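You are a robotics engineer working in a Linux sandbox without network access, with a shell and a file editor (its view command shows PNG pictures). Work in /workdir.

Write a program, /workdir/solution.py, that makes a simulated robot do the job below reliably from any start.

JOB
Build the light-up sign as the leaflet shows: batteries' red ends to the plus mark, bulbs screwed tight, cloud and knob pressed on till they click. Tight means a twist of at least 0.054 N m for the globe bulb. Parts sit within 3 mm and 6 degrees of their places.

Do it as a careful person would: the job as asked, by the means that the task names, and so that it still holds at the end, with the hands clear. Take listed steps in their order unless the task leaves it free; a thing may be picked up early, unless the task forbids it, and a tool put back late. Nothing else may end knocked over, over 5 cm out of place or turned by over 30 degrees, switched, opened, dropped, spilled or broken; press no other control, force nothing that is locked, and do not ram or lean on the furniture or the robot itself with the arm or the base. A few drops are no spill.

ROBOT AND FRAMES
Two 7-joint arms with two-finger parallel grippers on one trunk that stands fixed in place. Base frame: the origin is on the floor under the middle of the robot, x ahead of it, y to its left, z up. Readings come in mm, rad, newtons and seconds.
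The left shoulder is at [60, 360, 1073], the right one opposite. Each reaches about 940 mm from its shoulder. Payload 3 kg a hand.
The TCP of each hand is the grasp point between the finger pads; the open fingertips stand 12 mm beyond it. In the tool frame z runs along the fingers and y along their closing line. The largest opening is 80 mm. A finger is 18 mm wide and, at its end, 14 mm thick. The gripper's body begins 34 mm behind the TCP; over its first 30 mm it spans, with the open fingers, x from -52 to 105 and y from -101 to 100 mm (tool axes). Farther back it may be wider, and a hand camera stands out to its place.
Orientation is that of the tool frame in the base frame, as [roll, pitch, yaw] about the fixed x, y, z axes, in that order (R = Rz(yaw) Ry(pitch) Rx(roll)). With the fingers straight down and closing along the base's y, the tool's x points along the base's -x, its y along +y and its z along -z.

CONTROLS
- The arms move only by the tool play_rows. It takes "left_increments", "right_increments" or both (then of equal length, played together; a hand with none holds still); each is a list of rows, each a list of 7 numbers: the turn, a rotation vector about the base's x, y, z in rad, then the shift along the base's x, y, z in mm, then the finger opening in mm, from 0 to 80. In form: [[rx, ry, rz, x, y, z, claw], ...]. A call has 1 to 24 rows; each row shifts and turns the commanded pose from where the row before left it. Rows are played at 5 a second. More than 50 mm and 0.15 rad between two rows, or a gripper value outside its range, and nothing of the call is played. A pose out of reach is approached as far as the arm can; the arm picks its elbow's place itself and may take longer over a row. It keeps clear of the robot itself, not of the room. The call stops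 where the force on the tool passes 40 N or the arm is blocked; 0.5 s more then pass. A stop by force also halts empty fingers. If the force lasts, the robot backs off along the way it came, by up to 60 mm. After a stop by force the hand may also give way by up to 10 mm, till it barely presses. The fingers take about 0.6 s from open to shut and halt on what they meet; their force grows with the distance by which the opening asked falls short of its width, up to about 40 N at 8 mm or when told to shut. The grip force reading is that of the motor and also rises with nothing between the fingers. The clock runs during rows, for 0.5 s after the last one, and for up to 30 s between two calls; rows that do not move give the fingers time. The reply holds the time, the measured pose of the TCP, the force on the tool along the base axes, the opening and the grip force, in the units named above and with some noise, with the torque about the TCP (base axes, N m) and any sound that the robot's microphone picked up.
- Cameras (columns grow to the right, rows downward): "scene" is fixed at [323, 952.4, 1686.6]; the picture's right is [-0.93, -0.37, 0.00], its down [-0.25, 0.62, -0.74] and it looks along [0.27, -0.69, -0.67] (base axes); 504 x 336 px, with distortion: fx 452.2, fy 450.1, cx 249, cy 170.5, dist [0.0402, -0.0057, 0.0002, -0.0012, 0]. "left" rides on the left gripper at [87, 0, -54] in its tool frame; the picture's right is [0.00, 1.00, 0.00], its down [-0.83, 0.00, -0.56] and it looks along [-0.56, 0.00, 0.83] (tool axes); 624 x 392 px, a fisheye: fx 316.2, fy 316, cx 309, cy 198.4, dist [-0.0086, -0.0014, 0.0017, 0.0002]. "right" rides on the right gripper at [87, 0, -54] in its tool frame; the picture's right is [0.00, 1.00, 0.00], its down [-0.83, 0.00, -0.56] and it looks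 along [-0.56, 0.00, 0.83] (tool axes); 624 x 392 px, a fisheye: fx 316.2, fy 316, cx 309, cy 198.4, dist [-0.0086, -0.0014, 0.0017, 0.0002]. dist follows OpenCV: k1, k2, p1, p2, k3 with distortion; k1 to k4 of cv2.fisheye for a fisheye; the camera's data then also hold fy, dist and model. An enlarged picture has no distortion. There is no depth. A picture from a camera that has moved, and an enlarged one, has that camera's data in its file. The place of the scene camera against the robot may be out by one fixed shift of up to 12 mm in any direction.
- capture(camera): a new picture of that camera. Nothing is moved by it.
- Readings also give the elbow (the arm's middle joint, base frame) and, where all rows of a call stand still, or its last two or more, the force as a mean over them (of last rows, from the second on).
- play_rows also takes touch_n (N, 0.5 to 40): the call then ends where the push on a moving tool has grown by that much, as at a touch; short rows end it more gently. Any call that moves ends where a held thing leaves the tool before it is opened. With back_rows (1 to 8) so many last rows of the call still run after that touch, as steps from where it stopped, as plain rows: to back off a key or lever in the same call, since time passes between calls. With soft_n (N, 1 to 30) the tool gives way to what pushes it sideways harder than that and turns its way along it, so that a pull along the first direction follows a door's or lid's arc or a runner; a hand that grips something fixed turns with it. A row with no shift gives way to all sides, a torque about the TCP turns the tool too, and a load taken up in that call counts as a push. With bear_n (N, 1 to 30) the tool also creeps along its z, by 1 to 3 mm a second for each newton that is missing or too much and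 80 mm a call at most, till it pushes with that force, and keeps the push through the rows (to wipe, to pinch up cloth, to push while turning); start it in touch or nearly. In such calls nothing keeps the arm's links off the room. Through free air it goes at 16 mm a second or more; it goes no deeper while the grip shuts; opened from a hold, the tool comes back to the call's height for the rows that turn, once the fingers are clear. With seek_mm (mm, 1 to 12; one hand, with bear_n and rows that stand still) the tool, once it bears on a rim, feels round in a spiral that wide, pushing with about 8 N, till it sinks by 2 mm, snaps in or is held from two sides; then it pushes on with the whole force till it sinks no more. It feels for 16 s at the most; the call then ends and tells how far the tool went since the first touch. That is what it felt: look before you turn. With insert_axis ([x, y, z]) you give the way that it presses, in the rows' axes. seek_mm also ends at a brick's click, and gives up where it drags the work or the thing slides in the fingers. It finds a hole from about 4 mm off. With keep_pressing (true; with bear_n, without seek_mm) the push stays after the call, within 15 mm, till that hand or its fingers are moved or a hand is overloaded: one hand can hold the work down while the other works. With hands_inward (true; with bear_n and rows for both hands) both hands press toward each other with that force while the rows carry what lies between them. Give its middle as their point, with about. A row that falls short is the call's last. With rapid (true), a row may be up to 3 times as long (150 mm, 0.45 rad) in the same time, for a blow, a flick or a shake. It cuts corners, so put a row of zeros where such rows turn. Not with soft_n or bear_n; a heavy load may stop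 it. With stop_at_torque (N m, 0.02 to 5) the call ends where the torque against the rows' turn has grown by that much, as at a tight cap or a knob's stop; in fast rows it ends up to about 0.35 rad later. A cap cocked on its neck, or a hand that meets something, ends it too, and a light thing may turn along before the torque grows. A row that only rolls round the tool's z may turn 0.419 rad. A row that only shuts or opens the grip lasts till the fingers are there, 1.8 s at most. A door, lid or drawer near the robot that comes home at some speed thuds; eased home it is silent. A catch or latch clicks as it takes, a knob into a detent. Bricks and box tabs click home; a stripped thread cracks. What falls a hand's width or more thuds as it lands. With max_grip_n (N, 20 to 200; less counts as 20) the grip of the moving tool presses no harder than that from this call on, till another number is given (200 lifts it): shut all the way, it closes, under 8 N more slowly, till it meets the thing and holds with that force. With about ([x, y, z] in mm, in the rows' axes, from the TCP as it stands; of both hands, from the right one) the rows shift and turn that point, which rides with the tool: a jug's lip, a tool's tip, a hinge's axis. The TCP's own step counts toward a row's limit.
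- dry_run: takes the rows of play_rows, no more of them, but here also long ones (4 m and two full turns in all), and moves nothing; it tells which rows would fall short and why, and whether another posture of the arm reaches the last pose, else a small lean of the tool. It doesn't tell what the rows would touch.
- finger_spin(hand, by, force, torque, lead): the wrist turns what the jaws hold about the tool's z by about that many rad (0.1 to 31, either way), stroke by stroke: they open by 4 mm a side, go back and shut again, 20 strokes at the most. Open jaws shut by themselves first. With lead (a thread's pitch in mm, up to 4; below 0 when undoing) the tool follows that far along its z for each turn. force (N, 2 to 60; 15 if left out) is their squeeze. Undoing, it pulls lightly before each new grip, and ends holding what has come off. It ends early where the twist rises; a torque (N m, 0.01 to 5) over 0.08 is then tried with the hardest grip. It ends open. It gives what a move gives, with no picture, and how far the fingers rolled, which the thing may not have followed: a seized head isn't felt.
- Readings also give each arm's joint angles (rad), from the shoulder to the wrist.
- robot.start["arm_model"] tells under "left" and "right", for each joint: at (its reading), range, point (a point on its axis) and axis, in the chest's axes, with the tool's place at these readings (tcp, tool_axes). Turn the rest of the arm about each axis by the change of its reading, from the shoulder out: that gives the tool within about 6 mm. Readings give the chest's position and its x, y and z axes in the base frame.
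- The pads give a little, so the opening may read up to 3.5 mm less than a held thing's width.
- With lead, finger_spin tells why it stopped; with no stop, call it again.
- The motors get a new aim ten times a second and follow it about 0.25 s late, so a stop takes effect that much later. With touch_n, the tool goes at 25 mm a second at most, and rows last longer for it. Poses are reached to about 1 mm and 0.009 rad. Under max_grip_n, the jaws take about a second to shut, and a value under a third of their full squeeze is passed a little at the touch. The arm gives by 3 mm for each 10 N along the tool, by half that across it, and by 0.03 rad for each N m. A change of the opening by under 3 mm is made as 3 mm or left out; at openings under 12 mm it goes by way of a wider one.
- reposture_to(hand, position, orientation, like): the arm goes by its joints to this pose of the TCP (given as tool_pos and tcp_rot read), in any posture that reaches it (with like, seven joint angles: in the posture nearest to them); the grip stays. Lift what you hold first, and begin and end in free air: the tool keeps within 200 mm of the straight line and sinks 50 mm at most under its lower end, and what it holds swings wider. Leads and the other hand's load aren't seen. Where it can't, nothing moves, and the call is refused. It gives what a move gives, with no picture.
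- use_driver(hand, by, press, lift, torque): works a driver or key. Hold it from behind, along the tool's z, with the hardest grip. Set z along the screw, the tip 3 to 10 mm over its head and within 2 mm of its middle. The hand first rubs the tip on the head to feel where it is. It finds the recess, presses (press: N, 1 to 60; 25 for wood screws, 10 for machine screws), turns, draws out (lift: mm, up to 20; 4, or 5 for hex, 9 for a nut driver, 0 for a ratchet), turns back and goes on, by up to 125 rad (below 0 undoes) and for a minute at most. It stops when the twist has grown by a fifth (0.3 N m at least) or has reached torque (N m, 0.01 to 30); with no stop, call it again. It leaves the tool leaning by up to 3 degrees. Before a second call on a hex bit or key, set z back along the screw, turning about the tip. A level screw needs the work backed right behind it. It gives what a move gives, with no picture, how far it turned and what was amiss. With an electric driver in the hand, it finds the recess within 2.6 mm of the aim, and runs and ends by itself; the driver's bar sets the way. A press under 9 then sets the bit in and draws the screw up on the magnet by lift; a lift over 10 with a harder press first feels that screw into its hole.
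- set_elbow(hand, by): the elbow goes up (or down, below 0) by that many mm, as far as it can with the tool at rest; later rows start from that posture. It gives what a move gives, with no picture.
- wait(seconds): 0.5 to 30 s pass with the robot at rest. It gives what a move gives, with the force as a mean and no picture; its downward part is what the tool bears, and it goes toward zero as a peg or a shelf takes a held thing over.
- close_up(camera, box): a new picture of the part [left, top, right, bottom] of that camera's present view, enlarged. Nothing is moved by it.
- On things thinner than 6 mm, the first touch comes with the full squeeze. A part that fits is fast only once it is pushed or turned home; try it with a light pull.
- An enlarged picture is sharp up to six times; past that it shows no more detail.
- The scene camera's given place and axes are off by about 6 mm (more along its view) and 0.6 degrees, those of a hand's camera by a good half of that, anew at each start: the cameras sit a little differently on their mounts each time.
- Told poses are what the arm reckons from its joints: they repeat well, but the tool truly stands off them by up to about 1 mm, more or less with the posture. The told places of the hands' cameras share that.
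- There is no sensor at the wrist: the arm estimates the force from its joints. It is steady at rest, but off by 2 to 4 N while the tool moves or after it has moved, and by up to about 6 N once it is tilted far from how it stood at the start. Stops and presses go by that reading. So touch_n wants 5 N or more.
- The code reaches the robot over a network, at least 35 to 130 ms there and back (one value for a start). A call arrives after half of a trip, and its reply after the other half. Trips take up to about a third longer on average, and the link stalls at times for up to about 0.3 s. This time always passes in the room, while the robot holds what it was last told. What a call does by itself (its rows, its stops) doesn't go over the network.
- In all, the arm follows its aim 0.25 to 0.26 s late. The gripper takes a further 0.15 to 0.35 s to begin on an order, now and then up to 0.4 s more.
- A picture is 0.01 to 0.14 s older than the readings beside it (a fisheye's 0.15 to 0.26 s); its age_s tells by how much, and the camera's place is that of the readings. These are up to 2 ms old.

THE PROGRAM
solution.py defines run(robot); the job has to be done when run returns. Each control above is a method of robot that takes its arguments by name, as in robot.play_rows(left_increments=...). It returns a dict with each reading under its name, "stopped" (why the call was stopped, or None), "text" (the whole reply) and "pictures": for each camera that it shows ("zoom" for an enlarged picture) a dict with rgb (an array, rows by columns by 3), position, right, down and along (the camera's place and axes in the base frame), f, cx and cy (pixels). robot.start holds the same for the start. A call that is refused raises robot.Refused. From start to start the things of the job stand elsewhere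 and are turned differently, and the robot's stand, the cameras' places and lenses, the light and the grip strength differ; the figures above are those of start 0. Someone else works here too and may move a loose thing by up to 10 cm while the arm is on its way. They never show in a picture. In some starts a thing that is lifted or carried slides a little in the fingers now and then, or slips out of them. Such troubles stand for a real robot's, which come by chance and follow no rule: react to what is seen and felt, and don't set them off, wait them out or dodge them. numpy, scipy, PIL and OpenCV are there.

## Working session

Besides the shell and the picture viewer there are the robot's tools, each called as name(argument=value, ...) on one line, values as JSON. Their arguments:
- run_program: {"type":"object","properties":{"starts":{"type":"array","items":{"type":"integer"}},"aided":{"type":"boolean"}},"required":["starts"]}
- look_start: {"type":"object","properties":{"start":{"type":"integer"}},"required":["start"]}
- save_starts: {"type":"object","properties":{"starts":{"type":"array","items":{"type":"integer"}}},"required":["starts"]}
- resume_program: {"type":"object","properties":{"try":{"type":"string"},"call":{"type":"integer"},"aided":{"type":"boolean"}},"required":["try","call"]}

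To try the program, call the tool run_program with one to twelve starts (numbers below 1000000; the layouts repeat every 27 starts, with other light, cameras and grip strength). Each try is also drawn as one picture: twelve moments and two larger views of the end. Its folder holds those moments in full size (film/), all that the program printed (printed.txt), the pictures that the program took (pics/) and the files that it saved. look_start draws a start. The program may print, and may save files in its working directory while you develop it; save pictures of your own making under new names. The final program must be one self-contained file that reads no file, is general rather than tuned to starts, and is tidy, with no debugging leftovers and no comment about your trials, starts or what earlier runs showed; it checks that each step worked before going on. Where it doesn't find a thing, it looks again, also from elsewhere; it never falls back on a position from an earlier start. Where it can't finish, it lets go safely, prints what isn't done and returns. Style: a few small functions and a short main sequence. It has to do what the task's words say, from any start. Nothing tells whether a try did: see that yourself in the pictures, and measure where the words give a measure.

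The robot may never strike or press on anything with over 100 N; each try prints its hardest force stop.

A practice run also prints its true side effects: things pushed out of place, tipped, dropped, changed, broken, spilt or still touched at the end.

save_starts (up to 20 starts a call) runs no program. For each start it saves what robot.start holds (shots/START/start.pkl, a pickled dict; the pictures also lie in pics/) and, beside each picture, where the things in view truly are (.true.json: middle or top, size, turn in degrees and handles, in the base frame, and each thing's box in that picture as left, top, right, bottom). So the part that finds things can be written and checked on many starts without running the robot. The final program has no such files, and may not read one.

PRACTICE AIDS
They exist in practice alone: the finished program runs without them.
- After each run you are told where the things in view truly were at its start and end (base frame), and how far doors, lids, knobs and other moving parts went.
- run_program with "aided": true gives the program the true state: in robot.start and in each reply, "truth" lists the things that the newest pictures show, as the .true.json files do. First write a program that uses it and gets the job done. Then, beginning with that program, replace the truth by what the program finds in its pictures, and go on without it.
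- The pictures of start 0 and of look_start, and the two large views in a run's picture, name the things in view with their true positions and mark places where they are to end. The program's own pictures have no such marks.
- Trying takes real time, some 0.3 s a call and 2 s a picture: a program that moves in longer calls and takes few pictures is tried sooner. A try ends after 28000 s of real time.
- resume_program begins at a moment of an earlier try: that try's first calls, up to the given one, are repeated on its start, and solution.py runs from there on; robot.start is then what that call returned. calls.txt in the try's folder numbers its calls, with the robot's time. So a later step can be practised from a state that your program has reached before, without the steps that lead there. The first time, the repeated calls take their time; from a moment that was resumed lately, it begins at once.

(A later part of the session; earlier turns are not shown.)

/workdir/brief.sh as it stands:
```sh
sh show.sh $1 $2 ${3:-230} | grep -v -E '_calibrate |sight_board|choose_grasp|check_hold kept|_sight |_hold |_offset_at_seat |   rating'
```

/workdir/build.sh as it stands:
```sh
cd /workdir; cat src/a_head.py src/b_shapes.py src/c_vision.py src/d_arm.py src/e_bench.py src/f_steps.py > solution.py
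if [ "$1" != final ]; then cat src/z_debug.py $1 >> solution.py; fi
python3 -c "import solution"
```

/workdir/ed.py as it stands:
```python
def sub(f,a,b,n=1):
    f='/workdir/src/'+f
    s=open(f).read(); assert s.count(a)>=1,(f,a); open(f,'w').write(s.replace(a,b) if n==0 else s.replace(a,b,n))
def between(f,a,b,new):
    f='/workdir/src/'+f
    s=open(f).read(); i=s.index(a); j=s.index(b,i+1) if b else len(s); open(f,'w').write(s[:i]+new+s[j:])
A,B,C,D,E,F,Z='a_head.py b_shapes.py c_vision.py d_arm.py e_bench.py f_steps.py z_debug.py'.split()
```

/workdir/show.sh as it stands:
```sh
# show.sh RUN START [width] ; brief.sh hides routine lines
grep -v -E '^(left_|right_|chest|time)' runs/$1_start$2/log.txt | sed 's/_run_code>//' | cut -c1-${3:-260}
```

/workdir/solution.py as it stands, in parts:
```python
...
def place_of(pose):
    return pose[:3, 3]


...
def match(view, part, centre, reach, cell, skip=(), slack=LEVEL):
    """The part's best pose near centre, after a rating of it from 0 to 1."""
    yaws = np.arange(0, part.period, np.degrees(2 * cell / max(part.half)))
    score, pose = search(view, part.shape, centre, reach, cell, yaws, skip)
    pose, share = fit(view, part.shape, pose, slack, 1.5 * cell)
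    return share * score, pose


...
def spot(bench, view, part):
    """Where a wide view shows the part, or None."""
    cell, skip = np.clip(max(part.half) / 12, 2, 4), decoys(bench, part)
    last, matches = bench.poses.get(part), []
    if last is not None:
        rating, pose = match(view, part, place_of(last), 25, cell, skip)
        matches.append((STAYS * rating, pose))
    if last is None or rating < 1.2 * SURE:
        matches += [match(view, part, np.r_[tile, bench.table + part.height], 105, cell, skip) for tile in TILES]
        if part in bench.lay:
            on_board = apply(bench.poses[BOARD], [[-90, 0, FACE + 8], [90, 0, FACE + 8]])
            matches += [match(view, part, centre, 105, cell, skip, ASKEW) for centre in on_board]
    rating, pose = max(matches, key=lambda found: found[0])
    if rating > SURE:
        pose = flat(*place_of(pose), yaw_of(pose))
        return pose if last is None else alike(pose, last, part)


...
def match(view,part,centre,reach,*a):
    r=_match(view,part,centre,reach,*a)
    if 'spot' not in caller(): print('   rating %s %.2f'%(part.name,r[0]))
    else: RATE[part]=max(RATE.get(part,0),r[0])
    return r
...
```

```bash
cd /workdir && sh brief.sh 024 145 200 | head -40
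```

```text
5.2 survey board(780 68 -84) holder(797 -151 97) rest(612 95 68) star(786 346 68) cloud(585 209 -80) moon(645 311 -72) knob(604 29 -0) battery(592 103 -111) [7.8s]
30.3 calibrate (array([ 3.6 ,  0.34,  7.91,  0.13, -0.04,  0.26]), np.float64(740.3303437225984)) [1.0s]
36.9 survey board(778 75 -84) holder(795 -142 97) rest(613 100 68) star(786 345 68) cloud(588 211 -80) moon(647 312 -71) knob(607 33 -0) battery(594 108 -111) [6.1s]
44.8 survey board(778 74 -84) holder(795 -142 97) rest(613 100 68) star(786 345 68) cloud(588 211 -80) moon(647 312 -71) knob(607 33 -0) battery(594 107 -111) [0.9s]
44.8 best_stand board (778.0 74.4 740.3 | 0.0 0.0 -84.3) -> (754.0 124.4 740.3 | 0.0 0.0 -94.3) cost 28.0 [0.3s]
   59.1 feel>feel>move (669.0 110.9 772.3 | 0.3 -0.2 -94.2) F[-0.6  0.2  1.7] op 0.0: stopped in row 15 (left hand): the held thing left the tool; the commanded pose is now the measured one
68.0 survey board(757 95 -94) holder(795 -142 97) rest(613 100 68) star(787 345 68) cloud(588 211 -80) moon(647 312 -71) knob(607 34 -0) battery(594 107 -111) [0.9s]
trouble: the part slipped out of the fingers
70.7 survey board(758 115 -94) holder(795 -142 97) rest(613 100 68) star(786 345 68) cloud(587 211 -80) moon(647 312 -71) knob(607 34 -0) battery(594 107 -111) [0.9s]
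70.7 best_stand board (758.0 114.8 740.3 | 0.0 0.0 -94.1) -> (758.0 114.8 740.3 | 0.0 0.0 -104.1) cost 20.0 [0.4s]
92.9 survey board(758 120 -101) holder(795 -142 97) rest(613 100 68) star(786 345 68) cloud(588 211 -80) moon(647 312 -71) knob(607 34 -0) battery(594 108 -111) [0.9s]
95.7 survey board(758 119 -101) holder(795 -142 97) rest(614 100 68) star(786 345 68) cloud(588 211 -80) moon(647 312 -71) knob(607 33 -0) battery(594 107 -111) [0.9s]
95.7 best_stand board (758.2 119.5 740.3 | 0.0 0.0 -100.8) -> (775.9 94.3 740.3 | 0.0 0.0 -84.2) cost 0.0 [0.1s]
119.4 survey board(777 94 -85) holder(795 -142 97) rest(614 100 68) star(786 345 68) cloud(588 211 -80) moon(646 311 -72) knob(607 33 -0) battery(594 107 -111) [0.9s]
122.1 survey board(777 94 -85) holder(795 -142 97) rest(614 100 68) star(787 345 68) cloud(588 211 -80) moon(647 312 -72) knob(607 33 -0) battery(595 107 -112) [0.8s]
122.1 best_stand board (776.8 94.2 740.3 | 0.0 0.0 -85.2) -> (776.0 94.6 740.3 | 0.0 0.0 -84.1) cost 0.0 [0.1s]
124.9 survey board(777 94 -85) holder(795 -142 97) rest(613 100 68) star(786 345 68) cloud(588 211 -80) moon(646 311 -72) knob(607 33 -0) battery(594 107 -112) [0.9s]
124.9 best_stand board (776.5 94.1 740.3 | 0.0 0.0 -85.2) -> (758.5 124.1 740.3 | 0.0 0.0 -95.2) cost 30.9 [0.3s]
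147.4 survey board(758 120 -95) holder(795 -142 97) rest(613 100 68) star(787 345 68) cloud(588 211 -80) moon(647 312 -71) knob(607 33 -0) battery(594 107 -110) [0.7s]
150.2 survey board(758 120 -95) holder(795 -142 97) rest(614 100 68) star(786 345 68) cloud(588 211 -80) moon(647 312 -72) knob(607 33 -0) battery(594 108 -111) [0.7s]
150.2 best_stand board (758.5 120.0 740.3 | 0.0 0.0 -95.2) -> (758.5 110.0 740.3 | 0.0 0.0 -105.2) cost 20.9 [0.3s]
172.4 survey board(759 119 -99) holder(795 -142 97) rest(613 99 68) star(787 345 68) cloud(588 211 -80) moon(647 312 -71) knob(607 33 -0) battery(594 107 -110) [0.9s]
175.2 survey board(759 119 -99) holder(795 -142 97) rest(613 100 68) star(786 345 68) cloud(587 211 -80) moon(646 311 -72) knob(607 33 -0) battery(594 107 -111) [0.9s]
175.2 best_stand board (758.9 118.8 740.3 | 0.0 0.0 -99.5) -> (775.5 94.8 740.3 | 0.0 0.0 -84.1) cost 0.0 [0.1s]
197.3 survey board(776 95 -85) holder(795 -142 97) rest(613 100 68) star(786 345 68) cloud(588 211 -80) moon(647 312 -72) knob(607 33 -0) battery(594 107 -111) [0.8s]
200.0 survey board(776 95 -85) holder(795 -142 97) rest(613 100 68) star(786 345 68) cloud(588 211 -80) moon(647 312 -71) knob(607 34 -0) battery(594 107 -111) [0.7s]
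200.0 best_stand board (775.6 94.8 740.3 | 0.0 0.0 -84.6) -> (775.5 94.8 740.3 | 0.0 0.0 -84.1) cost 0.0 [0.0s]
202.6 survey board(776 95 -85) holder(795 -142 97) rest(613 100 68) star(786 345 68) cloud(588 211 -80) moon(647 312 -72) knob(607 34 0) battery(594 108 -112) [0.7s]
202.6 best_stand board (775.5 94.8 740.3 | 0.0 0.0 -84.6) -> (757.5 124.8 740.3 | 0.0 0.0 -94.6) cost 30.5 [0.3s]
224.8 survey board(759 124 -95) holder(795 -142 97) rest(614 100 69) star(787 345 68) cloud(588 211 -80) moon(647 312 -71) knob(607 34 -0) battery(595 108 -111) [0.8s]
227.6 survey board(759 124 -95) holder(795 -142 97) rest(613 100 68) star(786 345 68) cloud(588 211 -80) moon(647 312 -71) knob(607 34 -0) battery(594 108 -111) [0.7s]
227.6 best_stand board (758.6 124.0 740.3 | 0.0 0.0 -95.2) -> (758.6 114.0 740.3 | 0.0 0.0 -105.2) cost 19.1 [0.3s]
249.2 survey board(759 123 -100) holder(795 -142 97) rest(614 100 68) star(787 345 68) cloud(588 211 -80) moon(647 312 -71) knob(607 34 -0) battery(594 107 -111) [0.8s]
251.9 survey board(759 123 -100) holder(795 -142 97) rest(613 100 68) star(786 345 68) cloud(588 211 -80) moon(646 311 -73) knob(607 33 -0) battery(594 107 -111) [0.9s]
251.9 best_stand board (758.7 122.5 740.3 | 0.0 0.0 -99.7) -> (774.8 94.6 740.3 | 0.0 0.0 -84.1) cost 0.0 [0.0s]
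274.4 survey board(774 94 -85) holder(795 -142 97) rest(614 100 69) star(787 345 68) cloud(588 211 -80) moon(647 312 -71) knob(607 33 -0) battery(594 107 -111) [0.7s]
277.0 survey board(774 94 -85) holder(795 -142 97) rest(613 100 68) star(787 345 68) cloud(588 211 -80) moon(647 311 -74) knob(607 34 -0) battery(595 108 -112) [0.9s]
277.0 best_stand board (774.3 94.3 740.3 | 0.0 0.0 -84.8) -> (774.6 94.7 740.3 | 0.0 0.0 -84.1) cost 0.0 [0.1s]
```

```bash
cd /workdir && python3 - <<'EOF'
from ed import *
sub(E,"rating, pose = match(view, part, place_of(last), 25, cell, skip)","rating, pose = match(view, part, place_of(last), max(25, *0.7 * part.half), cell, skip)")
EOF
sh build.sh && grep -n "0.7 \* part.half" solution.py
```

```text
610:        rating, pose = match(view, part, place_of(last), max(25, *0.7 * part.half), cell, skip)
```

run_program(starts=[162,163,164,165,166,167,168,169,170,171,172,173])

```text
start 162: the program ran to its end; ended at 1149 s after 499 calls; force stops 2, the hardest at 40 N; side effects: none; picture: runs/025_start162/film.png
truly, at the start (base frame, mm): sign board middle [825.0, 69.0, 757.0], turned -84.0 degrees; large star middle [755.0, 353.0, 751.0], turned -87.0 degrees; crescent moon middle [603.0, 304.0, 745.0], turned -107.0 degrees; globe bulb middle [608.0, -132.0, 767.0], turned -96.0 degrees; globe bulb middle [663.0, -138.0, 767.0], turned -96.0 degrees; globe bulb middle [717.0, -143.0, 767.0], turned -96.0 degrees; globe bulb middle [772.0, -149.0, 767.0], turned -96.0 degrees; globe bulb middle [827.0, -154.0, 767.0], turned -96.0 degrees; small battery middle [601.0, 42.0, 751.0], turned -69.0 degrees; small battery middle [640.0, 57.0, 751.0], turned -69.0 degrees; cloud cover middle [616.0, 159.0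, 747.0], turned -61.0 degrees; dimmer knob middle [630.0, -33.0, 748.0], turned -99.0 degrees; bulb holder middle [717.0, -143.0, 749.0], turned -96.0 degrees; battery rest middle [621.0, 49.0, 744.0], turned -69.0 degrees
truly, at the end (base frame, mm): sign board middle [820.0, 72.0, 757.0], turned -83.0 degrees; large star middle [813.0, 132.0, 765.0], turned -83.0 degrees; crescent moon middle [878.0, 20.0, 759.0], turned -83.0 degrees; globe bulb middle [856.0, 137.0, 778.0], turned 128.0 degrees; globe bulb middle [816.0, 180.0, 778.0], turned 130.0 degrees; globe bulb middle [827.0, 86.0, 778.0], turned 159.0 degrees; globe bulb middle [762.0, 155.0, 778.0], turned 162.0 degrees; globe bulb middle [770.0, 97.0, 778.0], turned 159.0 degrees; cloud cover middle [782.0, -21.0, 777.0], turned -83.0 degrees; dimmer knob middle [885.0, -33.0, 766.0], turned -90.0 degrees
239 trouble: the moon is not well in the fingers
1149 the sign is built

start 163: the program ran to its end; ended at 1057 s after 440 calls; force stops 0; side effects: none; picture: runs/025_start163/film.png
truly, at the start (base frame, mm): sign board middle [771.0, 62.0, 757.0], turned -92.0 degrees; large star middle [772.0, 323.0, 751.0], turned -82.0 degrees; crescent moon middle [621.0, 367.0, 745.0], turned -127.0 degrees; globe bulb middle [623.0, -140.0, 767.0], turned -88.0 degrees; globe bulb middle [678.0, -138.0, 767.0], turned -88.0 degrees; globe bulb middle [733.0, -136.0, 767.0], turned -88.0 degrees; globe bulb middle [788.0, -134.0, 767.0], turned -88.0 degrees; globe bulb middle [843.0, -132.0, 767.0], turned -88.0 degrees; small battery middle [583.0, 34.0, 751.0], turned -85.0 degrees; small battery middle [625.0, 37.0, 751.0], turned -85.0 degrees; cloud cover middle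 [609.0, 165.0, 747.0], turned -107.0 degrees; dimmer knob middle [579.0, -27.0, 748.0], turned -112.0 degrees; battery rest middle [604.0, 36.0, 744.0], turned -85.0 degrees; bulb holder middle [733.0, -136.0, 749.0], turned -88.0 degrees
truly, at the end (base frame, mm): sign board middle [766.0, 65.0, 757.0], turned -90.0 degrees; large star middle [768.0, 125.0, 765.0], turned -90.0 degrees; crescent moon middle [818.0, 5.0, 759.0], turned -90.0 degrees; globe bulb middle [811.0, 125.0, 778.0], turned 122.0 degrees; globe bulb middle [776.0, 172.0, 778.0], turned 153.0 degrees; globe bulb middle [776.0, 77.0, 778.0], turned 154.0 degrees; globe bulb middle [720.0, 154.0, 778.0], turned 152.0 degrees; globe bulb middle [720.0, 96.0, 778.0], turned 122.0 degrees; cloud cover middle [716.0, -23.0, 777.0], turned -90.0 degrees; dimmer knob middle [818.0, -48.0, 766.0], turned -86.0 degrees
1057 the sign is built

start 164: the program ran to its end; ended at 286 s after 179 calls; force stops 1, the hardest at 40 N; side effects: none; picture: runs/025_start164/film.png
truly, at the start (base frame, mm): sign board middle [766.0, 85.0, 757.0], turned -89.0 degrees; large star middle [795.0, 355.0, 751.0], turned -92.0 degrees; crescent moon middle [637.0, 379.0, 745.0], turned -107.0 degrees; globe bulb middle [581.0, -136.0, 767.0], turned -90.0 degrees; globe bulb middle [636.0, -136.0, 767.0], turned -90.0 degrees; globe bulb middle [691.0, -136.0, 767.0], turned -90.0 degrees; globe bulb middle [746.0, -137.0, 767.0], turned -90.0 degrees; globe bulb middle [801.0, -137.0, 767.0], turned -90.0 degrees; small battery middle [578.0, 75.0, 751.0], turned -87.0 degrees; small battery middle [620.0, 77.0, 751.0], turned -87.0 degrees; cloud cover middle [599.0, 206.0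, 747.0], turned -76.0 degrees; dimmer knob middle [584.0, 20.0, 748.0], turned -54.0 degrees; bulb holder middle [691.0, -136.0, 749.0], turned -90.0 degrees; battery rest middle [599.0, 76.0, 744.0], turned -87.0 degrees
truly, at the end (base frame, mm): sign board middle [767.0, 86.0, 757.0], turned -89.0 degrees; large star middle [795.0, 355.0, 751.0], turned -92.0 degrees; crescent moon middle [637.0, 379.0, 745.0], turned -107.0 degrees; globe bulb middle [581.0, -136.0, 767.0], turned -90.0 degrees; globe bulb middle [636.0, -136.0, 767.0], turned -90.0 degrees; globe bulb middle [691.0, -136.0, 767.0], turned -90.0 degrees; globe bulb middle [746.0, -137.0, 767.0], turned -90.0 degrees; globe bulb middle [801.0, -137.0, 767.0], turned -90.0 degrees; small battery middle [732.0, -3.0, 763.0], turned -89.0 degrees; small battery middle [706.0, -3.0, 763.0], turned -89.0 degrees; cloud cover middle [605.0, -19.0, 747.0], turned -152.0 degrees; dimmer knob middle [588.0, 14.0, 748.0], turned -60.0 degrees
152 trouble: the part slipped out of the fingers
173 trouble: the cloud lay askew
194 trouble: the cloud lay askew
216 trouble: the cloud lay askew
237 trouble: the cloud lay askew
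259 trouble: the cloud lay askew
280 trouble: the cloud lay askew
286 not done: cloud, moon, star, bulb, bulb, bulb, bulb, bulb, knob

start 165: the program ran to its end; ended at 1093 s after 481 calls; force stops 1, the hardest at 40 N; side effects: none; picture: runs/025_start165/film.png
truly, at the start (base frame, mm): sign board middle [799.0, 54.0, 757.0], turned -89.0 degrees; large star middle [767.0, 327.0, 751.0], turned -70.0 degrees; crescent moon middle [627.0, 357.0, 745.0], turned -93.0 degrees; globe bulb middle [635.0, -149.0, 767.0], turned -87.0 degrees; globe bulb middle [690.0, -146.0, 767.0], turned -87.0 degrees; globe bulb middle [745.0, -143.0, 767.0], turned -87.0 degrees; globe bulb middle [800.0, -140.0, 767.0], turned -87.0 degrees; globe bulb middle [855.0, -138.0, 767.0], turned -87.0 degrees; small battery middle [578.0, 104.0, 751.0], turned -92.0 degrees; small battery middle [620.0, 103.0, 751.0], turned -92.0 degrees; cloud cover middle [617.0, 197.0, 747.0], turned -99.0 degrees; dimmer knob middle [661.0, 28.0, 748.0], turned -93.0 degrees; battery rest middle [599.0, 103.0, 744.0], turned -92.0 degrees; bulb holder middle [745.0, -143.0, 749.0], turned -87.0 degrees
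truly, at the end (base frame, mm): sign board middle [796.0, 56.0, 757.0], turned -87.0 degrees; large star middle [793.0, 117.0, 765.0], turned -87.0 degrees; crescent moon middle [851.0, 0.0, 759.0], turned -85.0 degrees; globe bulb middle [836.0, 119.0, 778.0], turned 125.0 degrees; globe bulb middle [799.0, 164.0, 778.0], turned 125.0 degrees; globe bulb middle [804.0, 69.0, 778.0], turned 125.0 degrees; globe bulb middle [744.0, 143.0, 778.0], turned 125.0 degrees; globe bulb middle [747.0, 84.0, 778.0], turned 125.0 degrees; small battery middle [738.0, -35.0, 763.0], turned -87.0 degrees; cloud cover middle [751.0, -34.0, 777.0], turned -87.0 degrees; dimmer knob middle [854.0, -54.0, 766.0], turned -90.0 degrees
1093 the sign is built

start 166: the program ran to its end; ended at 1193 s after 494 calls; force stops 0; side effects: none; picture: runs/025_start166/film.png
truly, at the start (base frame, mm): sign board middle [779.0, 81.0, 757.0], turned -85.0 degrees; large star middle [759.0, 385.0, 751.0], turned -93.0 degrees; crescent moon middle [603.0, 355.0, 745.0], turned -135.0 degrees; globe bulb middle [674.0, -118.0, 767.0], turned -88.0 degrees; globe bulb middle [729.0, -117.0, 767.0], turned -88.0 degrees; globe bulb middle [784.0, -115.0, 767.0], turned -88.0 degrees; globe bulb middle [839.0, -114.0, 767.0], turned -88.0 degrees; globe bulb middle [894.0, -112.0, 767.0], turned -88.0 degrees; small battery middle [592.0, 53.0, 751.0], turned -78.0 degrees; small battery middle [633.0, 62.0, 751.0], turned -78.0 degrees; cloud cover middle [593.0, 188.0, 747.0], turned -86.0 degrees; dimmer knob middle [641.0, -18.0, 748.0], turned -110.0 degrees; battery rest middle [613.0, 58.0, 744.0], turned -78.0 degrees; bulb holder middle [784.0, -115.0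, 749.0], turned -88.0 degrees
truly, at the end (base frame, mm): sign board middle [777.0, 82.0, 757.0], turned -83.0 degrees; large star middle [771.0, 142.0, 765.0], turned -83.0 degrees; crescent moon middle [835.0, 29.0, 759.0], turned -83.0 degrees; globe bulb middle [814.0, 147.0, 778.0], turned 129.0 degrees; globe bulb middle [774.0, 190.0, 778.0], turned 161.0 degrees; globe bulb middle [785.0, 96.0, 778.0], turned 160.0 degrees; globe bulb middle [721.0, 166.0, 778.0], turned 160.0 degrees; globe bulb middle [728.0, 107.0, 778.0], turned 159.0 degrees; cloud cover middle [738.0, -11.0, 777.0], turned -83.0 degrees; dimmer knob middle [842.0, -24.0, 766.0], turned -103.0 degrees
230 trouble: the moon is not well in the fingers
1193 the sign is built

start 167: the program ran to its end; ended at 1091 s after 453 calls; force stops 0; side effects: none; picture: runs/025_start167/film.png
truly, at the start (base frame, mm): sign board middle [785.0, 77.0, 757.0], turned -85.0 degrees; large star middle [826.0, 342.0, 751.0], turned -90.0 degrees; crescent moon middle [643.0, 365.0, 745.0], turned -105.0 degrees; globe bulb middle [692.0, -122.0, 767.0], turned -95.0 degrees; globe bulb middle [747.0, -127.0, 767.0], turned -95.0 degrees; globe bulb middle [802.0, -132.0, 767.0], turned -95.0 degrees; globe bulb middle [856.0, -137.0, 767.0], turned -95.0 degrees; globe bulb middle [911.0, -142.0, 767.0], turned -95.0 degrees; small battery middle [580.0, 105.0, 751.0], turned -72.0 degrees; small battery middle [620.0, 118.0, 751.0], turned -72.0 degrees; cloud cover middle [612.0, 222.0, 747.0], turned -68.0 degrees; dimmer knob middle [589.0, 40.0, 748.0], turned -117.0 degrees; bulb holder middle [802.0, -132.0, 749.0], turned -95.0 degrees; battery rest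 middle [600.0, 112.0, 744.0], turned -72.0 degrees
truly, at the end (base frame, mm): sign board middle [782.0, 79.0, 757.0], turned -82.0 degrees; large star middle [775.0, 138.0, 765.0], turned -83.0 degrees; crescent moon middle [840.0, 26.0, 759.0], turned -83.0 degrees; globe bulb middle [817.0, 144.0, 778.0], turned 129.0 degrees; globe bulb middle [777.0, 187.0, 778.0], turned 129.0 degrees; globe bulb middle [789.0, 92.0, 778.0], turned 131.0 degrees; globe bulb middle [724.0, 161.0, 778.0], turned 131.0 degrees; globe bulb middle [731.0, 103.0, 778.0], turned 130.0 degrees; small battery middle [731.0, -17.0, 763.0], turned -83.0 degrees; cloud cover middle [744.0, -15.0, 777.0], turned -83.0 degrees; dimmer knob middle [848.0, -26.0, 766.0], turned -110.0 degrees
1091 the sign is built

start 168: the program ran to its end; ended at 1129 s after 494 calls; force stops 0; side effects: none; picture: runs/025_start168/film.png
truly, at the start (base frame, mm): sign board middle [786.0, 71.0, 757.0], turned -89.0 degrees; large star middle [761.0, 368.0, 751.0], turned -106.0 degrees; crescent moon middle [599.0, 329.0, 745.0], turned -107.0 degrees; globe bulb middle [582.0, -146.0, 767.0], turned -90.0 degrees; globe bulb middle [637.0, -146.0, 767.0], turned -90.0 degrees; globe bulb middle [692.0, -146.0, 767.0], turned -90.0 degrees; globe bulb middle [747.0, -146.0, 767.0], turned -90.0 degrees; globe bulb middle [802.0, -147.0, 767.0], turned -90.0 degrees; small battery middle [598.0, 108.0, 751.0], turned -122.0 degrees; small battery middle [633.0, 85.0, 751.0], turned -122.0 degrees; cloud cover middle [585.0, 216.0, 747.0], turned -90.0 degrees; dimmer knob middle [576.0, -11.0, 748.0], turned -101.0 degrees; battery rest middle [616.0, 97.0, 744.0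], turned -122.0 degrees; bulb holder middle [692.0, -146.0, 749.0], turned -90.0 degrees
truly, at the end (base frame, mm): sign board middle [784.0, 75.0, 757.0], turned -87.0 degrees; large star middle [782.0, 135.0, 765.0], turned -87.0 degrees; crescent moon middle [839.0, 18.0, 759.0], turned -87.0 degrees; globe bulb middle [825.0, 137.0, 778.0], turned 124.0 degrees; globe bulb middle [788.0, 183.0, 778.0], turned 125.0 degrees; globe bulb middle [793.0, 88.0, 778.0], turned 154.0 degrees; globe bulb middle [733.0, 162.0, 778.0], turned 156.0 degrees; globe bulb middle [736.0, 103.0, 778.0], turned 125.0 degrees; cloud cover middle [739.0, -15.0, 777.0], turned -87.0 degrees; dimmer knob middle [842.0, -35.0, 766.0], turned -98.0 degrees
1014 trouble: the knob is not well in the fingers
1129 the sign is built

start 169: the program ran to its end; ended at 1083 s after 465 calls; force stops 0; side effects: none; picture: runs/025_start169/film.png
truly, at the start (base frame, mm): sign board middle [776.0, 59.0, 757.0], turned -84.0 degrees; large star middle [778.0, 362.0, 751.0], turned -68.0 degrees; crescent moon middle [588.0, 343.0, 745.0], turned -128.0 degrees; globe bulb middle [605.0, -144.0, 767.0], turned -93.0 degrees; globe bulb middle [659.0, -147.0, 767.0], turned -93.0 degrees; globe bulb middle [714.0, -150.0, 767.0], turned -93.0 degrees; globe bulb middle [769.0, -152.0, 767.0], turned -93.0 degrees; globe bulb middle [824.0, -155.0, 767.0], turned -93.0 degrees; small battery middle [581.0, 59.0, 751.0], turned -88.0 degrees; small battery middle [623.0, 61.0, 751.0], turned -88.0 degrees; cloud cover middle [616.0, 186.0, 747.0], turned -71.0 degrees; dimmer knob middle [597.0, -48.0, 748.0], turned -81.0 degrees; battery rest middle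 [602.0, 60.0, 744.0], turned -88.0 degrees; bulb holder middle [714.0, -150.0, 749.0], turned -93.0 degrees
truly, at the end (base frame, mm): sign board middle [770.0, 72.0, 757.0], turned -81.0 degrees; large star middle [762.0, 132.0, 765.0], turned -81.0 degrees; crescent moon middle [831.0, 21.0, 759.0], turned -81.0 degrees; globe bulb middle [805.0, 138.0, 778.0], turned 132.0 degrees; globe bulb middle [763.0, 180.0, 778.0], turned 132.0 degrees; globe bulb middle [778.0, 86.0, 778.0], turned 163.0 degrees; globe bulb middle [711.0, 153.0, 778.0], turned 163.0 degrees; globe bulb middle [720.0, 95.0, 778.0], turned 133.0 degrees; small battery middle [721.0, -24.0, 763.0], turned -81.0 degrees; cloud cover middle [734.0, -22.0, 777.0], turned -81.0 degrees; dimmer knob middle [838.0, -32.0, 766.0], turned -52.0 degrees
1083 the sign is built

start 170: the program ran to its end; ended at 1255 s after 541 calls; force stops 0; side effects: none; picture: runs/025_start170/film.png
truly, at the start (base frame, mm): sign board middle [806.0, 71.0, 757.0], turned -96.0 degrees; large star middle [752.0, 332.0, 751.0], turned -86.0 degrees; crescent moon middle [629.0, 294.0, 745.0], turned -121.0 degrees; globe bulb middle [597.0, -154.0, 767.0], turned -82.0 degrees; globe bulb middle [651.0, -147.0, 767.0], turned -82.0 degrees; globe bulb middle [706.0, -140.0, 767.0], turned -82.0 degrees; globe bulb middle [760.0, -132.0, 767.0], turned -82.0 degrees; globe bulb middle [815.0, -125.0, 767.0], turned -82.0 degrees; small battery middle [597.0, 38.0, 751.0], turned -80.0 degrees; small battery middle [638.0, 45.0, 751.0], turned -80.0 degrees; cloud cover middle [593.0, 187.0, 747.0], turned -74.0 degrees; dimmer knob middle [632.0, -39.0, 748.0], turned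 -76.0 degrees; bulb holder middle [706.0, -140.0, 749.0], turned -82.0 degrees; battery rest middle [618.0, 42.0, 744.0], turned -80.0 degrees
truly, at the end (base frame, mm): sign board middle [802.0, 74.0, 757.0], turned -94.0 degrees; large star middle [807.0, 135.0, 765.0], turned -94.0 degrees; crescent moon middle [850.0, 11.0, 759.0], turned -94.0 degrees; globe bulb middle [850.0, 131.0, 778.0], turned 149.0 degrees; globe bulb middle [819.0, 181.0, 778.0], turned 149.0 degrees; globe bulb middle [813.0, 86.0, 778.0], turned -101.0 degrees; globe bulb middle [762.0, 167.0, 778.0], turned -104.0 degrees; globe bulb middle [758.0, 108.0, 778.0], turned -61.0 degrees; cloud cover middle [747.0, -10.0, 777.0], turned -94.0 degrees; dimmer knob middle [846.0, -42.0, 766.0], turned -51.0 degrees
1183 trouble: the bulb holder is not back in its place
1255 the sign is built

start 171: the program ran to its end; ended at 1439 s after 609 calls; force stops 1, the hardest at 40 N; side effects: none; picture: runs/025_start171/film.png
truly, at the start (base frame, mm): sign board middle [772.0, 66.0, 757.0], turned -90.0 degrees; large star middle [813.0, 318.0, 751.0], turned -80.0 degrees; crescent moon middle [618.0, 271.0, 745.0], turned -122.0 degrees; globe bulb middle [586.0, -160.0, 767.0], turned -89.0 degrees; globe bulb middle [641.0, -159.0, 767.0], turned -89.0 degrees; globe bulb middle [696.0, -158.0, 767.0], turned -89.0 degrees; globe bulb middle [751.0, -157.0, 767.0], turned -89.0 degrees; globe bulb middle [806.0, -156.0, 767.0], turned -89.0 degrees; small battery middle [603.0, 83.0, 751.0], turned -74.0 degrees; small battery middle [644.0, 94.0, 751.0], turned -74.0 degrees; cloud cover middle [606.0, 181.0, 747.0], turned -91.0 degrees; dimmer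 knob middle [569.0, 22.0, 748.0], turned -89.0 degrees; battery rest middle [623.0, 89.0, 744.0], turned -74.0 degrees; bulb holder middle [696.0, -158.0, 749.0], turned -89.0 degrees
truly, at the end (base frame, mm): sign board middle [766.0, 69.0, 757.0], turned -88.0 degrees; large star middle [767.0, 129.0, 765.0], turned -88.0 degrees; crescent moon middle [821.0, 11.0, 759.0], turned -88.0 degrees; globe bulb middle [809.0, 130.0, 778.0], turned 64.0 degrees; globe bulb middle [773.0, 177.0, 778.0], turned 155.0 degrees; globe bulb middle [776.0, 82.0, 778.0], turned -176.0 degrees; globe bulb middle [717.0, 157.0, 778.0], turned -84.0 degrees; globe bulb middle [719.0, 98.0, 778.0], turned -56.0 degrees; cloud cover middle [720.0, -20.0, 777.0], turned -88.0 degrees; dimmer knob middle [822.0, -42.0, 766.0], turned -57.0 degrees
225 trouble: the moon is not well in the fingers
276 trouble: the moon lay too close to something
1439 the sign is built

start 172: the program ran to its end; ended at 1110 s after 446 calls; force stops 1, the hardest at 40 N; side effects: none; picture: runs/025_start172/film.png
truly, at the start (base frame, mm): sign board middle [779.0, 76.0, 757.0], turned -84.0 degrees; large star middle [792.0, 348.0, 751.0], turned -76.0 degrees; crescent moon middle [644.0, 318.0, 745.0], turned -71.0 degrees; globe bulb middle [687.0, -155.0, 767.0], turned -82.0 degrees; globe bulb middle [741.0, -148.0, 767.0], turned -82.0 degrees; globe bulb middle [796.0, -140.0, 767.0], turned -82.0 degrees; globe bulb middle [851.0, -133.0, 767.0], turned -82.0 degrees; globe bulb middle [905.0, -126.0, 767.0], turned -82.0 degrees; small battery middle [595.0, 108.0, 751.0], turned -111.0 degrees; small battery middle [634.0, 93.0, 751.0], turned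 -111.0 degrees; cloud cover middle [588.0, 212.0, 747.0], turned -80.0 degrees; dimmer knob middle [607.0, 36.0, 748.0], turned -68.0 degrees; battery rest middle [615.0, 101.0, 744.0], turned -111.0 degrees; bulb holder middle [796.0, -140.0, 749.0], turned -82.0 degrees
truly, at the end (base frame, mm): sign board middle [776.0, 77.0, 757.0], turned -83.0 degrees; large star middle [770.0, 138.0, 765.0], turned -83.0 degrees; crescent moon middle [835.0, 25.0, 759.0], turned -83.0 degrees; globe bulb middle [812.0, 142.0, 778.0], turned 159.0 degrees; globe bulb middle [771.0, 185.0, 778.0], turned 130.0 degrees; globe bulb middle [784.0, 91.0, 778.0], turned 128.0 degrees; globe bulb middle [718.0, 160.0, 778.0], turned 130.0 degrees; globe bulb middle [726.0, 102.0, 778.0], turned 130.0 degrees; cloud cover middle [738.0, -16.0, 777.0], turned -83.0 degrees; dimmer knob middle [842.0, -28.0, 766.0], turned -60.0 degrees
1110 the sign is built

start 173: the program ran to its end; ended at 1202 s after 503 calls; force stops 0; side effects: none; picture: runs/025_start173/film.png
truly, at the start (base frame, mm): sign board middle [795.0, 61.0, 757.0], turned -85.0 degrees; large star middle [791.0, 346.0, 751.0], turned -79.0 degrees; crescent moon middle [604.0, 366.0, 745.0], turned -74.0 degrees; globe bulb middle [677.0, -143.0, 767.0], turned -90.0 degrees; globe bulb middle [732.0, -143.0, 767.0], turned -90.0 degrees; globe bulb middle [787.0, -144.0, 767.0], turned -90.0 degrees; globe bulb middle [842.0, -144.0, 767.0], turned -90.0 degrees; globe bulb middle [897.0, -144.0, 767.0], turned -90.0 degrees; small battery middle [600.0, 43.0, 751.0], turned -72.0 degrees; small battery middle [640.0, 56.0, 751.0], turned -72.0 degrees; cloud cover middle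 [623.0, 178.0, 747.0], turned -89.0 degrees; dimmer knob middle [656.0, -73.0, 748.0], turned -96.0 degrees; battery rest middle [620.0, 50.0, 744.0], turned -72.0 degrees; bulb holder middle [787.0, -144.0, 749.0], turned -90.0 degrees
truly, at the end (base frame, mm): sign board middle [792.0, 65.0, 757.0], turned -83.0 degrees; large star middle [786.0, 125.0, 765.0], turned -83.0 degrees; crescent moon middle [851.0, 12.0, 759.0], turned -83.0 degrees; globe bulb middle [829.0, 130.0, 778.0], turned -169.0 degrees; globe bulb middle [788.0, 173.0, 778.0], turned -170.0 degrees; globe bulb middle [800.0, 79.0, 778.0], turned 160.0 degrees; globe bulb middle [735.0, 148.0, 778.0], turned 159.0 degrees; globe bulb middle [742.0, 90.0, 778.0], turned 160.0 degrees; small battery middle [741.0, -30.0, 763.0], turned -84.0 degrees; cloud cover middle [754.0, -28.0, 777.0], turned -83.0 degrees; dimmer knob middle [858.0, -41.0, 766.0], turned -73.0 degrees
1082 trouble: the knob is not well in the fingers
1202 the sign is built
```

```bash
cd /workdir && sh show.sh 025 164 220 | sed -n '/^1[2-9][0-9]\./,$p' | grep -v -E 'ratings|sight_board' | head -60; ls runs/025_start164/*.jpg | tail -32 | xargs -n1 basename | tr '\n' ' '
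```

```text
121.3 offset_at_seat 0.56 [0.3s]
   128.8 fit_part>press (707.9 -2.4 780.1 | 0.2 0.1 -89.2) F[-2.4  2.  11.4] op 0.0: heard: snap
128.8 press z 12.7 F [-2.4, 2.0, 11.4] [0.0s]
134.2 survey board(766 85 -89) holder(689 -137 89) rest(598 76 94) star(788 356 52) cloud(598 205 -76) moon(634 372 -104) knob(584 19 0) [0.8s]
134.2 choose_grasp cloud room 29 (595.9 208.6 756.4 | 0.0 0.0 -75.9) roll -15 short 0 seat (716.7 0.0 786.7 | 0.0 0.0 -88.9) short 0 [0.0s]
   rating cloud 0.81
138.3 sight cloud (598.8 206.4 739.4 | 0.0 0.0 -76.0) [0.3s]
144.8 shut_on True 50.1 of 51.0 at (597.6 210.2 757.1 | 0.3 0.1 -76.0) [0.0s]
   022_hold fit_part>place>take 0.84 (599.4 206.4 739.4 | 0.0 0.0 -76.1) d (0.2 0.6 0.0 | 0.0 0.0 -0.1)
144.8 take cloud hold (4.2 0.8 -17.7 | -0.3 -0.1 -0.1) op 50.1 [0.1s]
   149.2 place>insert>travel (716.0 0.0 864.8 | 0.2 0.3 -88.5) F[-1.6 -0.3 -1.2] op 40.2: stopped in row 1 (left hand): the held thing left the tool; the commanded pose is now the measured one
trouble: the part slipped out of the fingers
155.4 survey board(766 85 -89) holder(690 -136 89) rest(598 76 93) star(788 355 52) cloud(601 -10 23) moon(634 372 -105) knob(584 19 0) [1.3s]
155.4 choose_grasp cloud room -8 (597.7 -12.6 756.4 | 0.0 0.0 22.8) roll 103 short 0 seat (716.5 0.0 786.7 | 0.0 0.0 -88.9) short 0 [0.0s]
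   rating cloud 0.28
   rating cloud 0.28
   rating cloud 0.09
   rating cloud 0.09
   rating cloud 0.14
   rating cloud 0.09
159.5 sight cloud (601.9 -11.1 735.7 | 7.8 1.5 24.1) [3.4s]
   168.5 retrieve>feel>move (599.7 -14.3 769.3 | -0.1 -0.1 23.9) F[-0.5  0.6  1.5] op 62.8: stopped in row 17 (left hand): TOUCH
   169.5 retrieve>feel>move (599.9 -14.4 769.2 | -0.0 -0.1 23.9) F[-1.   0.   1.6] op 62.8: stopped in row 2 (left hand): TOUCH
171.5 shut_on False 0.0 of 51.0 at (599.9 -14.3 769.4 | -0.0 -0.1 23.9) [0.0s]
173.1 retrieve (599.9 -14.3 769.4 | -0.0 -0.1 23.9) [0.0s]
trouble: the cloud lay askew
177.4 survey board(766 86 -89) holder(690 -136 89) rest(598 77 93) star(787 356 52) cloud(600 -10 24) moon(634 373 -105) knob(585 18 -0) [0.9s]
177.4 choose_grasp cloud room -7 (596.9 -12.3 756.4 | 0.0 0.0 23.6) roll 103 short 0 seat (716.2 0.4 786.7 | 0.0 0.0 -89.0) short 0 [0.0s]
   rating cloud 0.30
   rating cloud 0.30
   rating cloud 0.09
   rating cloud 0.08
   rating cloud 0.15
   rating cloud 0.09
181.2 sight cloud (601.2 -11.0 736.9 | 7.6 2.2 24.0) [3.3s]
   190.2 retrieve>feel>move (598.9 -14.2 769.1 | -0.1 -0.2 24.0) F[-0.1  0.   3.7] op 62.8: stopped in row 18 (left hand): TOUCH
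   191.2 retrieve>feel>move (599.1 -14.3 769.0 | -0.0 -0.1 24.0) F[-0.1 -0.5  1.8] op 63.0: stopped in row 3 (left hand): TOUCH
192.8 shut_on False 0.0 of 51.0 at (598.8 -14.2 769.2 | -0.4 -0.0 24.0) [0.0s]
194.4 retrieve (598.9 -14.2 769.4 | -0.4 -0.1 24.0) [0.0s]
trouble: the cloud lay askew
198.7 survey board(766 86 -89) holder(688 -136 89) rest(598 76 93) star(787 356 52) cloud(601 -13 24) moon(634 372 -105) knob(586 17 0) [1.0s]
198.7 choose_grasp cloud room -7 (598.5 -15.4 756.4 | 0.0 0.0 24.4) roll 104 short 0 seat (716.4 0.1 786.7 | 0.0 0.0 -88.9) short 0 [0.0s]
   rating cloud 0.24
   rating cloud 0.24
   rating cloud 0.10
   rating cloud 0.11
   rating cloud 0.13
   rating cloud 0.11
202.4 sight cloud (602.6 -14.0 736.2 | 7.0 1.3 25.4) [3.2s]
   211.4 retrieve>feel>move (601.3 -17.1 769.0 | -0.1 0.1 25.7) F[-0.5 -0.5  1.4] op 63.0: stopped in row 18 (left hand): TOUCH
   212.5 retrieve>feel>move (601.0 -17.3 769.0 | 0.1 -0.0 25.4) F[-0.4 -1.3  1.2] op 63.0: stopped in row 3 (left hand): TOUCH
214.4 shut_on False 0.0 of 51.0 at (601.1 -17.0 768.9 | 0.1 -0.0 25.4) [0.0s]
216.0 retrieve (601.2 -17.1 769.0 | 0.1 -0.0 25.4) [0.0s]
trouble: the cloud lay askew
220.5 survey board(766 85 -89) holder(687 -136 89) rest(598 76 93) star(788 356 52) cloud(602 -13 24) moon(634 372 -105) knob(586 15 -0) [0.8s]
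220.5 choose_grasp cloud room -7 (598.7 -15.1 756.4 | 0.0 0.0 24.5) roll 104 short 0 seat (716.3 0.2 786.7 | 0.0 0.0 -89.0) short 0 [0.0s]
   rating cloud 0.30
   rating cloud 0.30
   rating cloud 0.10
   rating cloud 0.12
003_calibrate.jpg 004_calibrate.jpg 005_calibrate.jpg 006_calibrate.jpg 007_survey.jpg 008_survey.jpg 009_sight.jpg 010_hold.jpg 011_hold.jpg 012_insert.jpg 013_offset_at_seat.jpg 014_survey.jpg 015_sight.jpg 016_hold.jpg 017_hold.jpg 018_insert.jpg 019_offset_at_seat.jpg 020_survey.jpg 021_sight.jpg 022_hold.jpg 023_survey.jpg 024_sight.jpg 025_survey.jpg 026_sight.jpg 027_survey.jpg 028_sight.jpg 029_survey.jpg 030_sight.jpg 031_survey.jpg 032_sight.jpg 033_survey.jpg 034_sight.jpg 
```

```bash
cd /workdir && grep -H "40 N" runs/025*/log.txt | cut -c1-200; sh brief.sh 025 170 220 | tail -22
```

```text
runs/025_start162/log.txt:   262.1 slide>feel>move (666.6 85.1 766.0 | 0.1 -0.1 -83.3) F[0.1 1.1 1.1] op 7.7: stopped in row 2 (left hand): the force on the tool passed its limit at 40 N (the readings
runs/025_start162/log.txt:   358.8 slide>feel>move (664.8 92.8 765.9 | 0.1 -0.1 -83.8) F[-0.5  1.   1.2] op 7.7: stopped in row 4 (left hand): the force on the tool passed its limit at 40 N (the readi
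runs/025_start164/log.txt:   280.2 reach_for>retrieve>grip (600.2 -18.6 769.1 | 0.2 -0.1 26.4) F[ 0.4 -0.8  0.7] op 36.1: stopped in row 1 (left hand): the force on the tool passed its limit at 40 N (
runs/025_start165/log.txt:   1081.4 slide>feel>move (711.1 30.4 766.3 | 0.3 -0.0 -87.1) F[2.  0.5 0.2] op 7.7: stopped in row 1 (left hand): the force on the tool passed its limit at 40 N (the reading
runs/025_start171/log.txt:   1421.5 slide>feel>move (675.0 106.8 765.4 | 0.1 -0.0 -108.1) F[-3.8  4.8  2.8] op 8.0: stopped in row 8 (left hand): the force on the tool passed its limit at 40 N (the re
runs/025_start172/log.txt:   1095.8 slide>feel>move (691.8 53.3 765.7 | 0.1 0.1 -83.1) F[-0.6  3.9  1. ] op 7.8: stopped in row 9 (left hand): the force on the tool passed its limit at 40 N (the readi
1111.9 take knob hold (-0.1 -0.1 -18.4 | 0.1 -0.1 90.3) op 23.0 [0.1s]
   1125.2 insert>feel>move (798.3 96.2 784.3 | -0.8 -1.3 -61.5) F[ 0.1 -0.5  0.8] op 23.0: stopped in row 11 (left hand): TOUCH
1128.9 insert knob at (0.1 -0.0 1.6 | -1.2 0.2 -0.1) [0.4s]
1132.1 offset_at_seat 0.39 [0.2s]
   1141.7 fit_part>press (798.1 94.8 785.8 | 0.0 -0.1 -92.1) F[-0.8  0.7 17.1] op 0.0: heard: snap
1141.7 press z 12.4 F [-0.8, 0.7, 17.1] [0.0s]
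1147.0 survey board(748 210 -91) holder(810 -80 160) rest(798 151 89) [3.3s]
1147.0 best_stand bulb holder (809.9 -79.6 739.1 | 0.0 0.0 160.2) -> (705.7 -141.6 739.1 | 0.0 0.0 97.0) cost 0.0 [0.0s]
   1162.4 slide>feel>move (808.4 -80.0 767.6 | 0.1 0.1 -109.9) F[ 2.4 -0.4  2.4] op 52.8: right hand out of reach, approached as far as the arm can: row 17 (row 17: joint 2, 7 at its end (1 is at the shoulder); short by 
   1164.3 slide>feel>move (808.2 -80.6 758.5 | 0.3 0.2 -109.8) F[ 2.2 -0.4  2.5] op 52.8: right hand out of reach, approached as far as the arm can: row 1 (row 1: joint 7 at its end (1 is at the shoulder); short by 4.0 m
   1167.6 slide>feel>move (790.8 -90.4 758.1 | 0.2 0.2 -119.2) F[1.3 0.3 1.6] op 35.8: right hand out of reach, approached as far as the arm can: row 5 (row 5: joint 2, 7 at its end (1 is at the shoulder); short by 3.0 m
   1169.6 slide>feel>move (782.9 -95.2 759.0 | 0.5 0.7 -121.8) F[ 0.4 -1.2  0.9] op 35.8: right hand out of reach, approached as far as the arm can: row 2 (row 2: joint 7 at its end (1 is at the shoulder); short by 4.0 m
   1170.4 slide>feel>move (782.0 -95.6 758.7 | 0.4 0.7 -122.3) F[-0.7 -1.   0.7] op 35.8: right hand out of reach, approached as far as the arm can: row 1 (row 1: joint 7 at its end (1 is at the shoulder); short by 3.0 m
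1183.0 survey board(748 209 -91) holder(782 -94 148) rest(799 151 86) [1.0s]
trouble: the bulb holder is not back in its place
1185.8 survey board(748 210 -91) holder(782 -95 148) rest(799 149 89) [2.9s]
1185.8 best_stand bulb holder (781.8 -94.5 739.1 | 0.0 0.0 148.3) -> (705.5 -142.0 739.1 | 0.0 0.0 97.2) cost 0.0 [0.0s]
1218.7 survey board(749 210 -91) holder(705 -143 97) rest(799 152 86) [3.4s]
1223.6 survey board(748 209 -91) holder(704 -143 97) rest(799 151 89) [1.0s]
1223.6 best_stand board (748.1 209.3 739.1 | 0.0 0.0 -91.4) -> (802.5 72.8 739.1 | 0.0 0.0 -94.3) cost 0.0 [0.1s]
1250.5 survey board(801 75 -94) holder(705 -142 97) rest(616 42 100) [1.0s]
the sign is built
```

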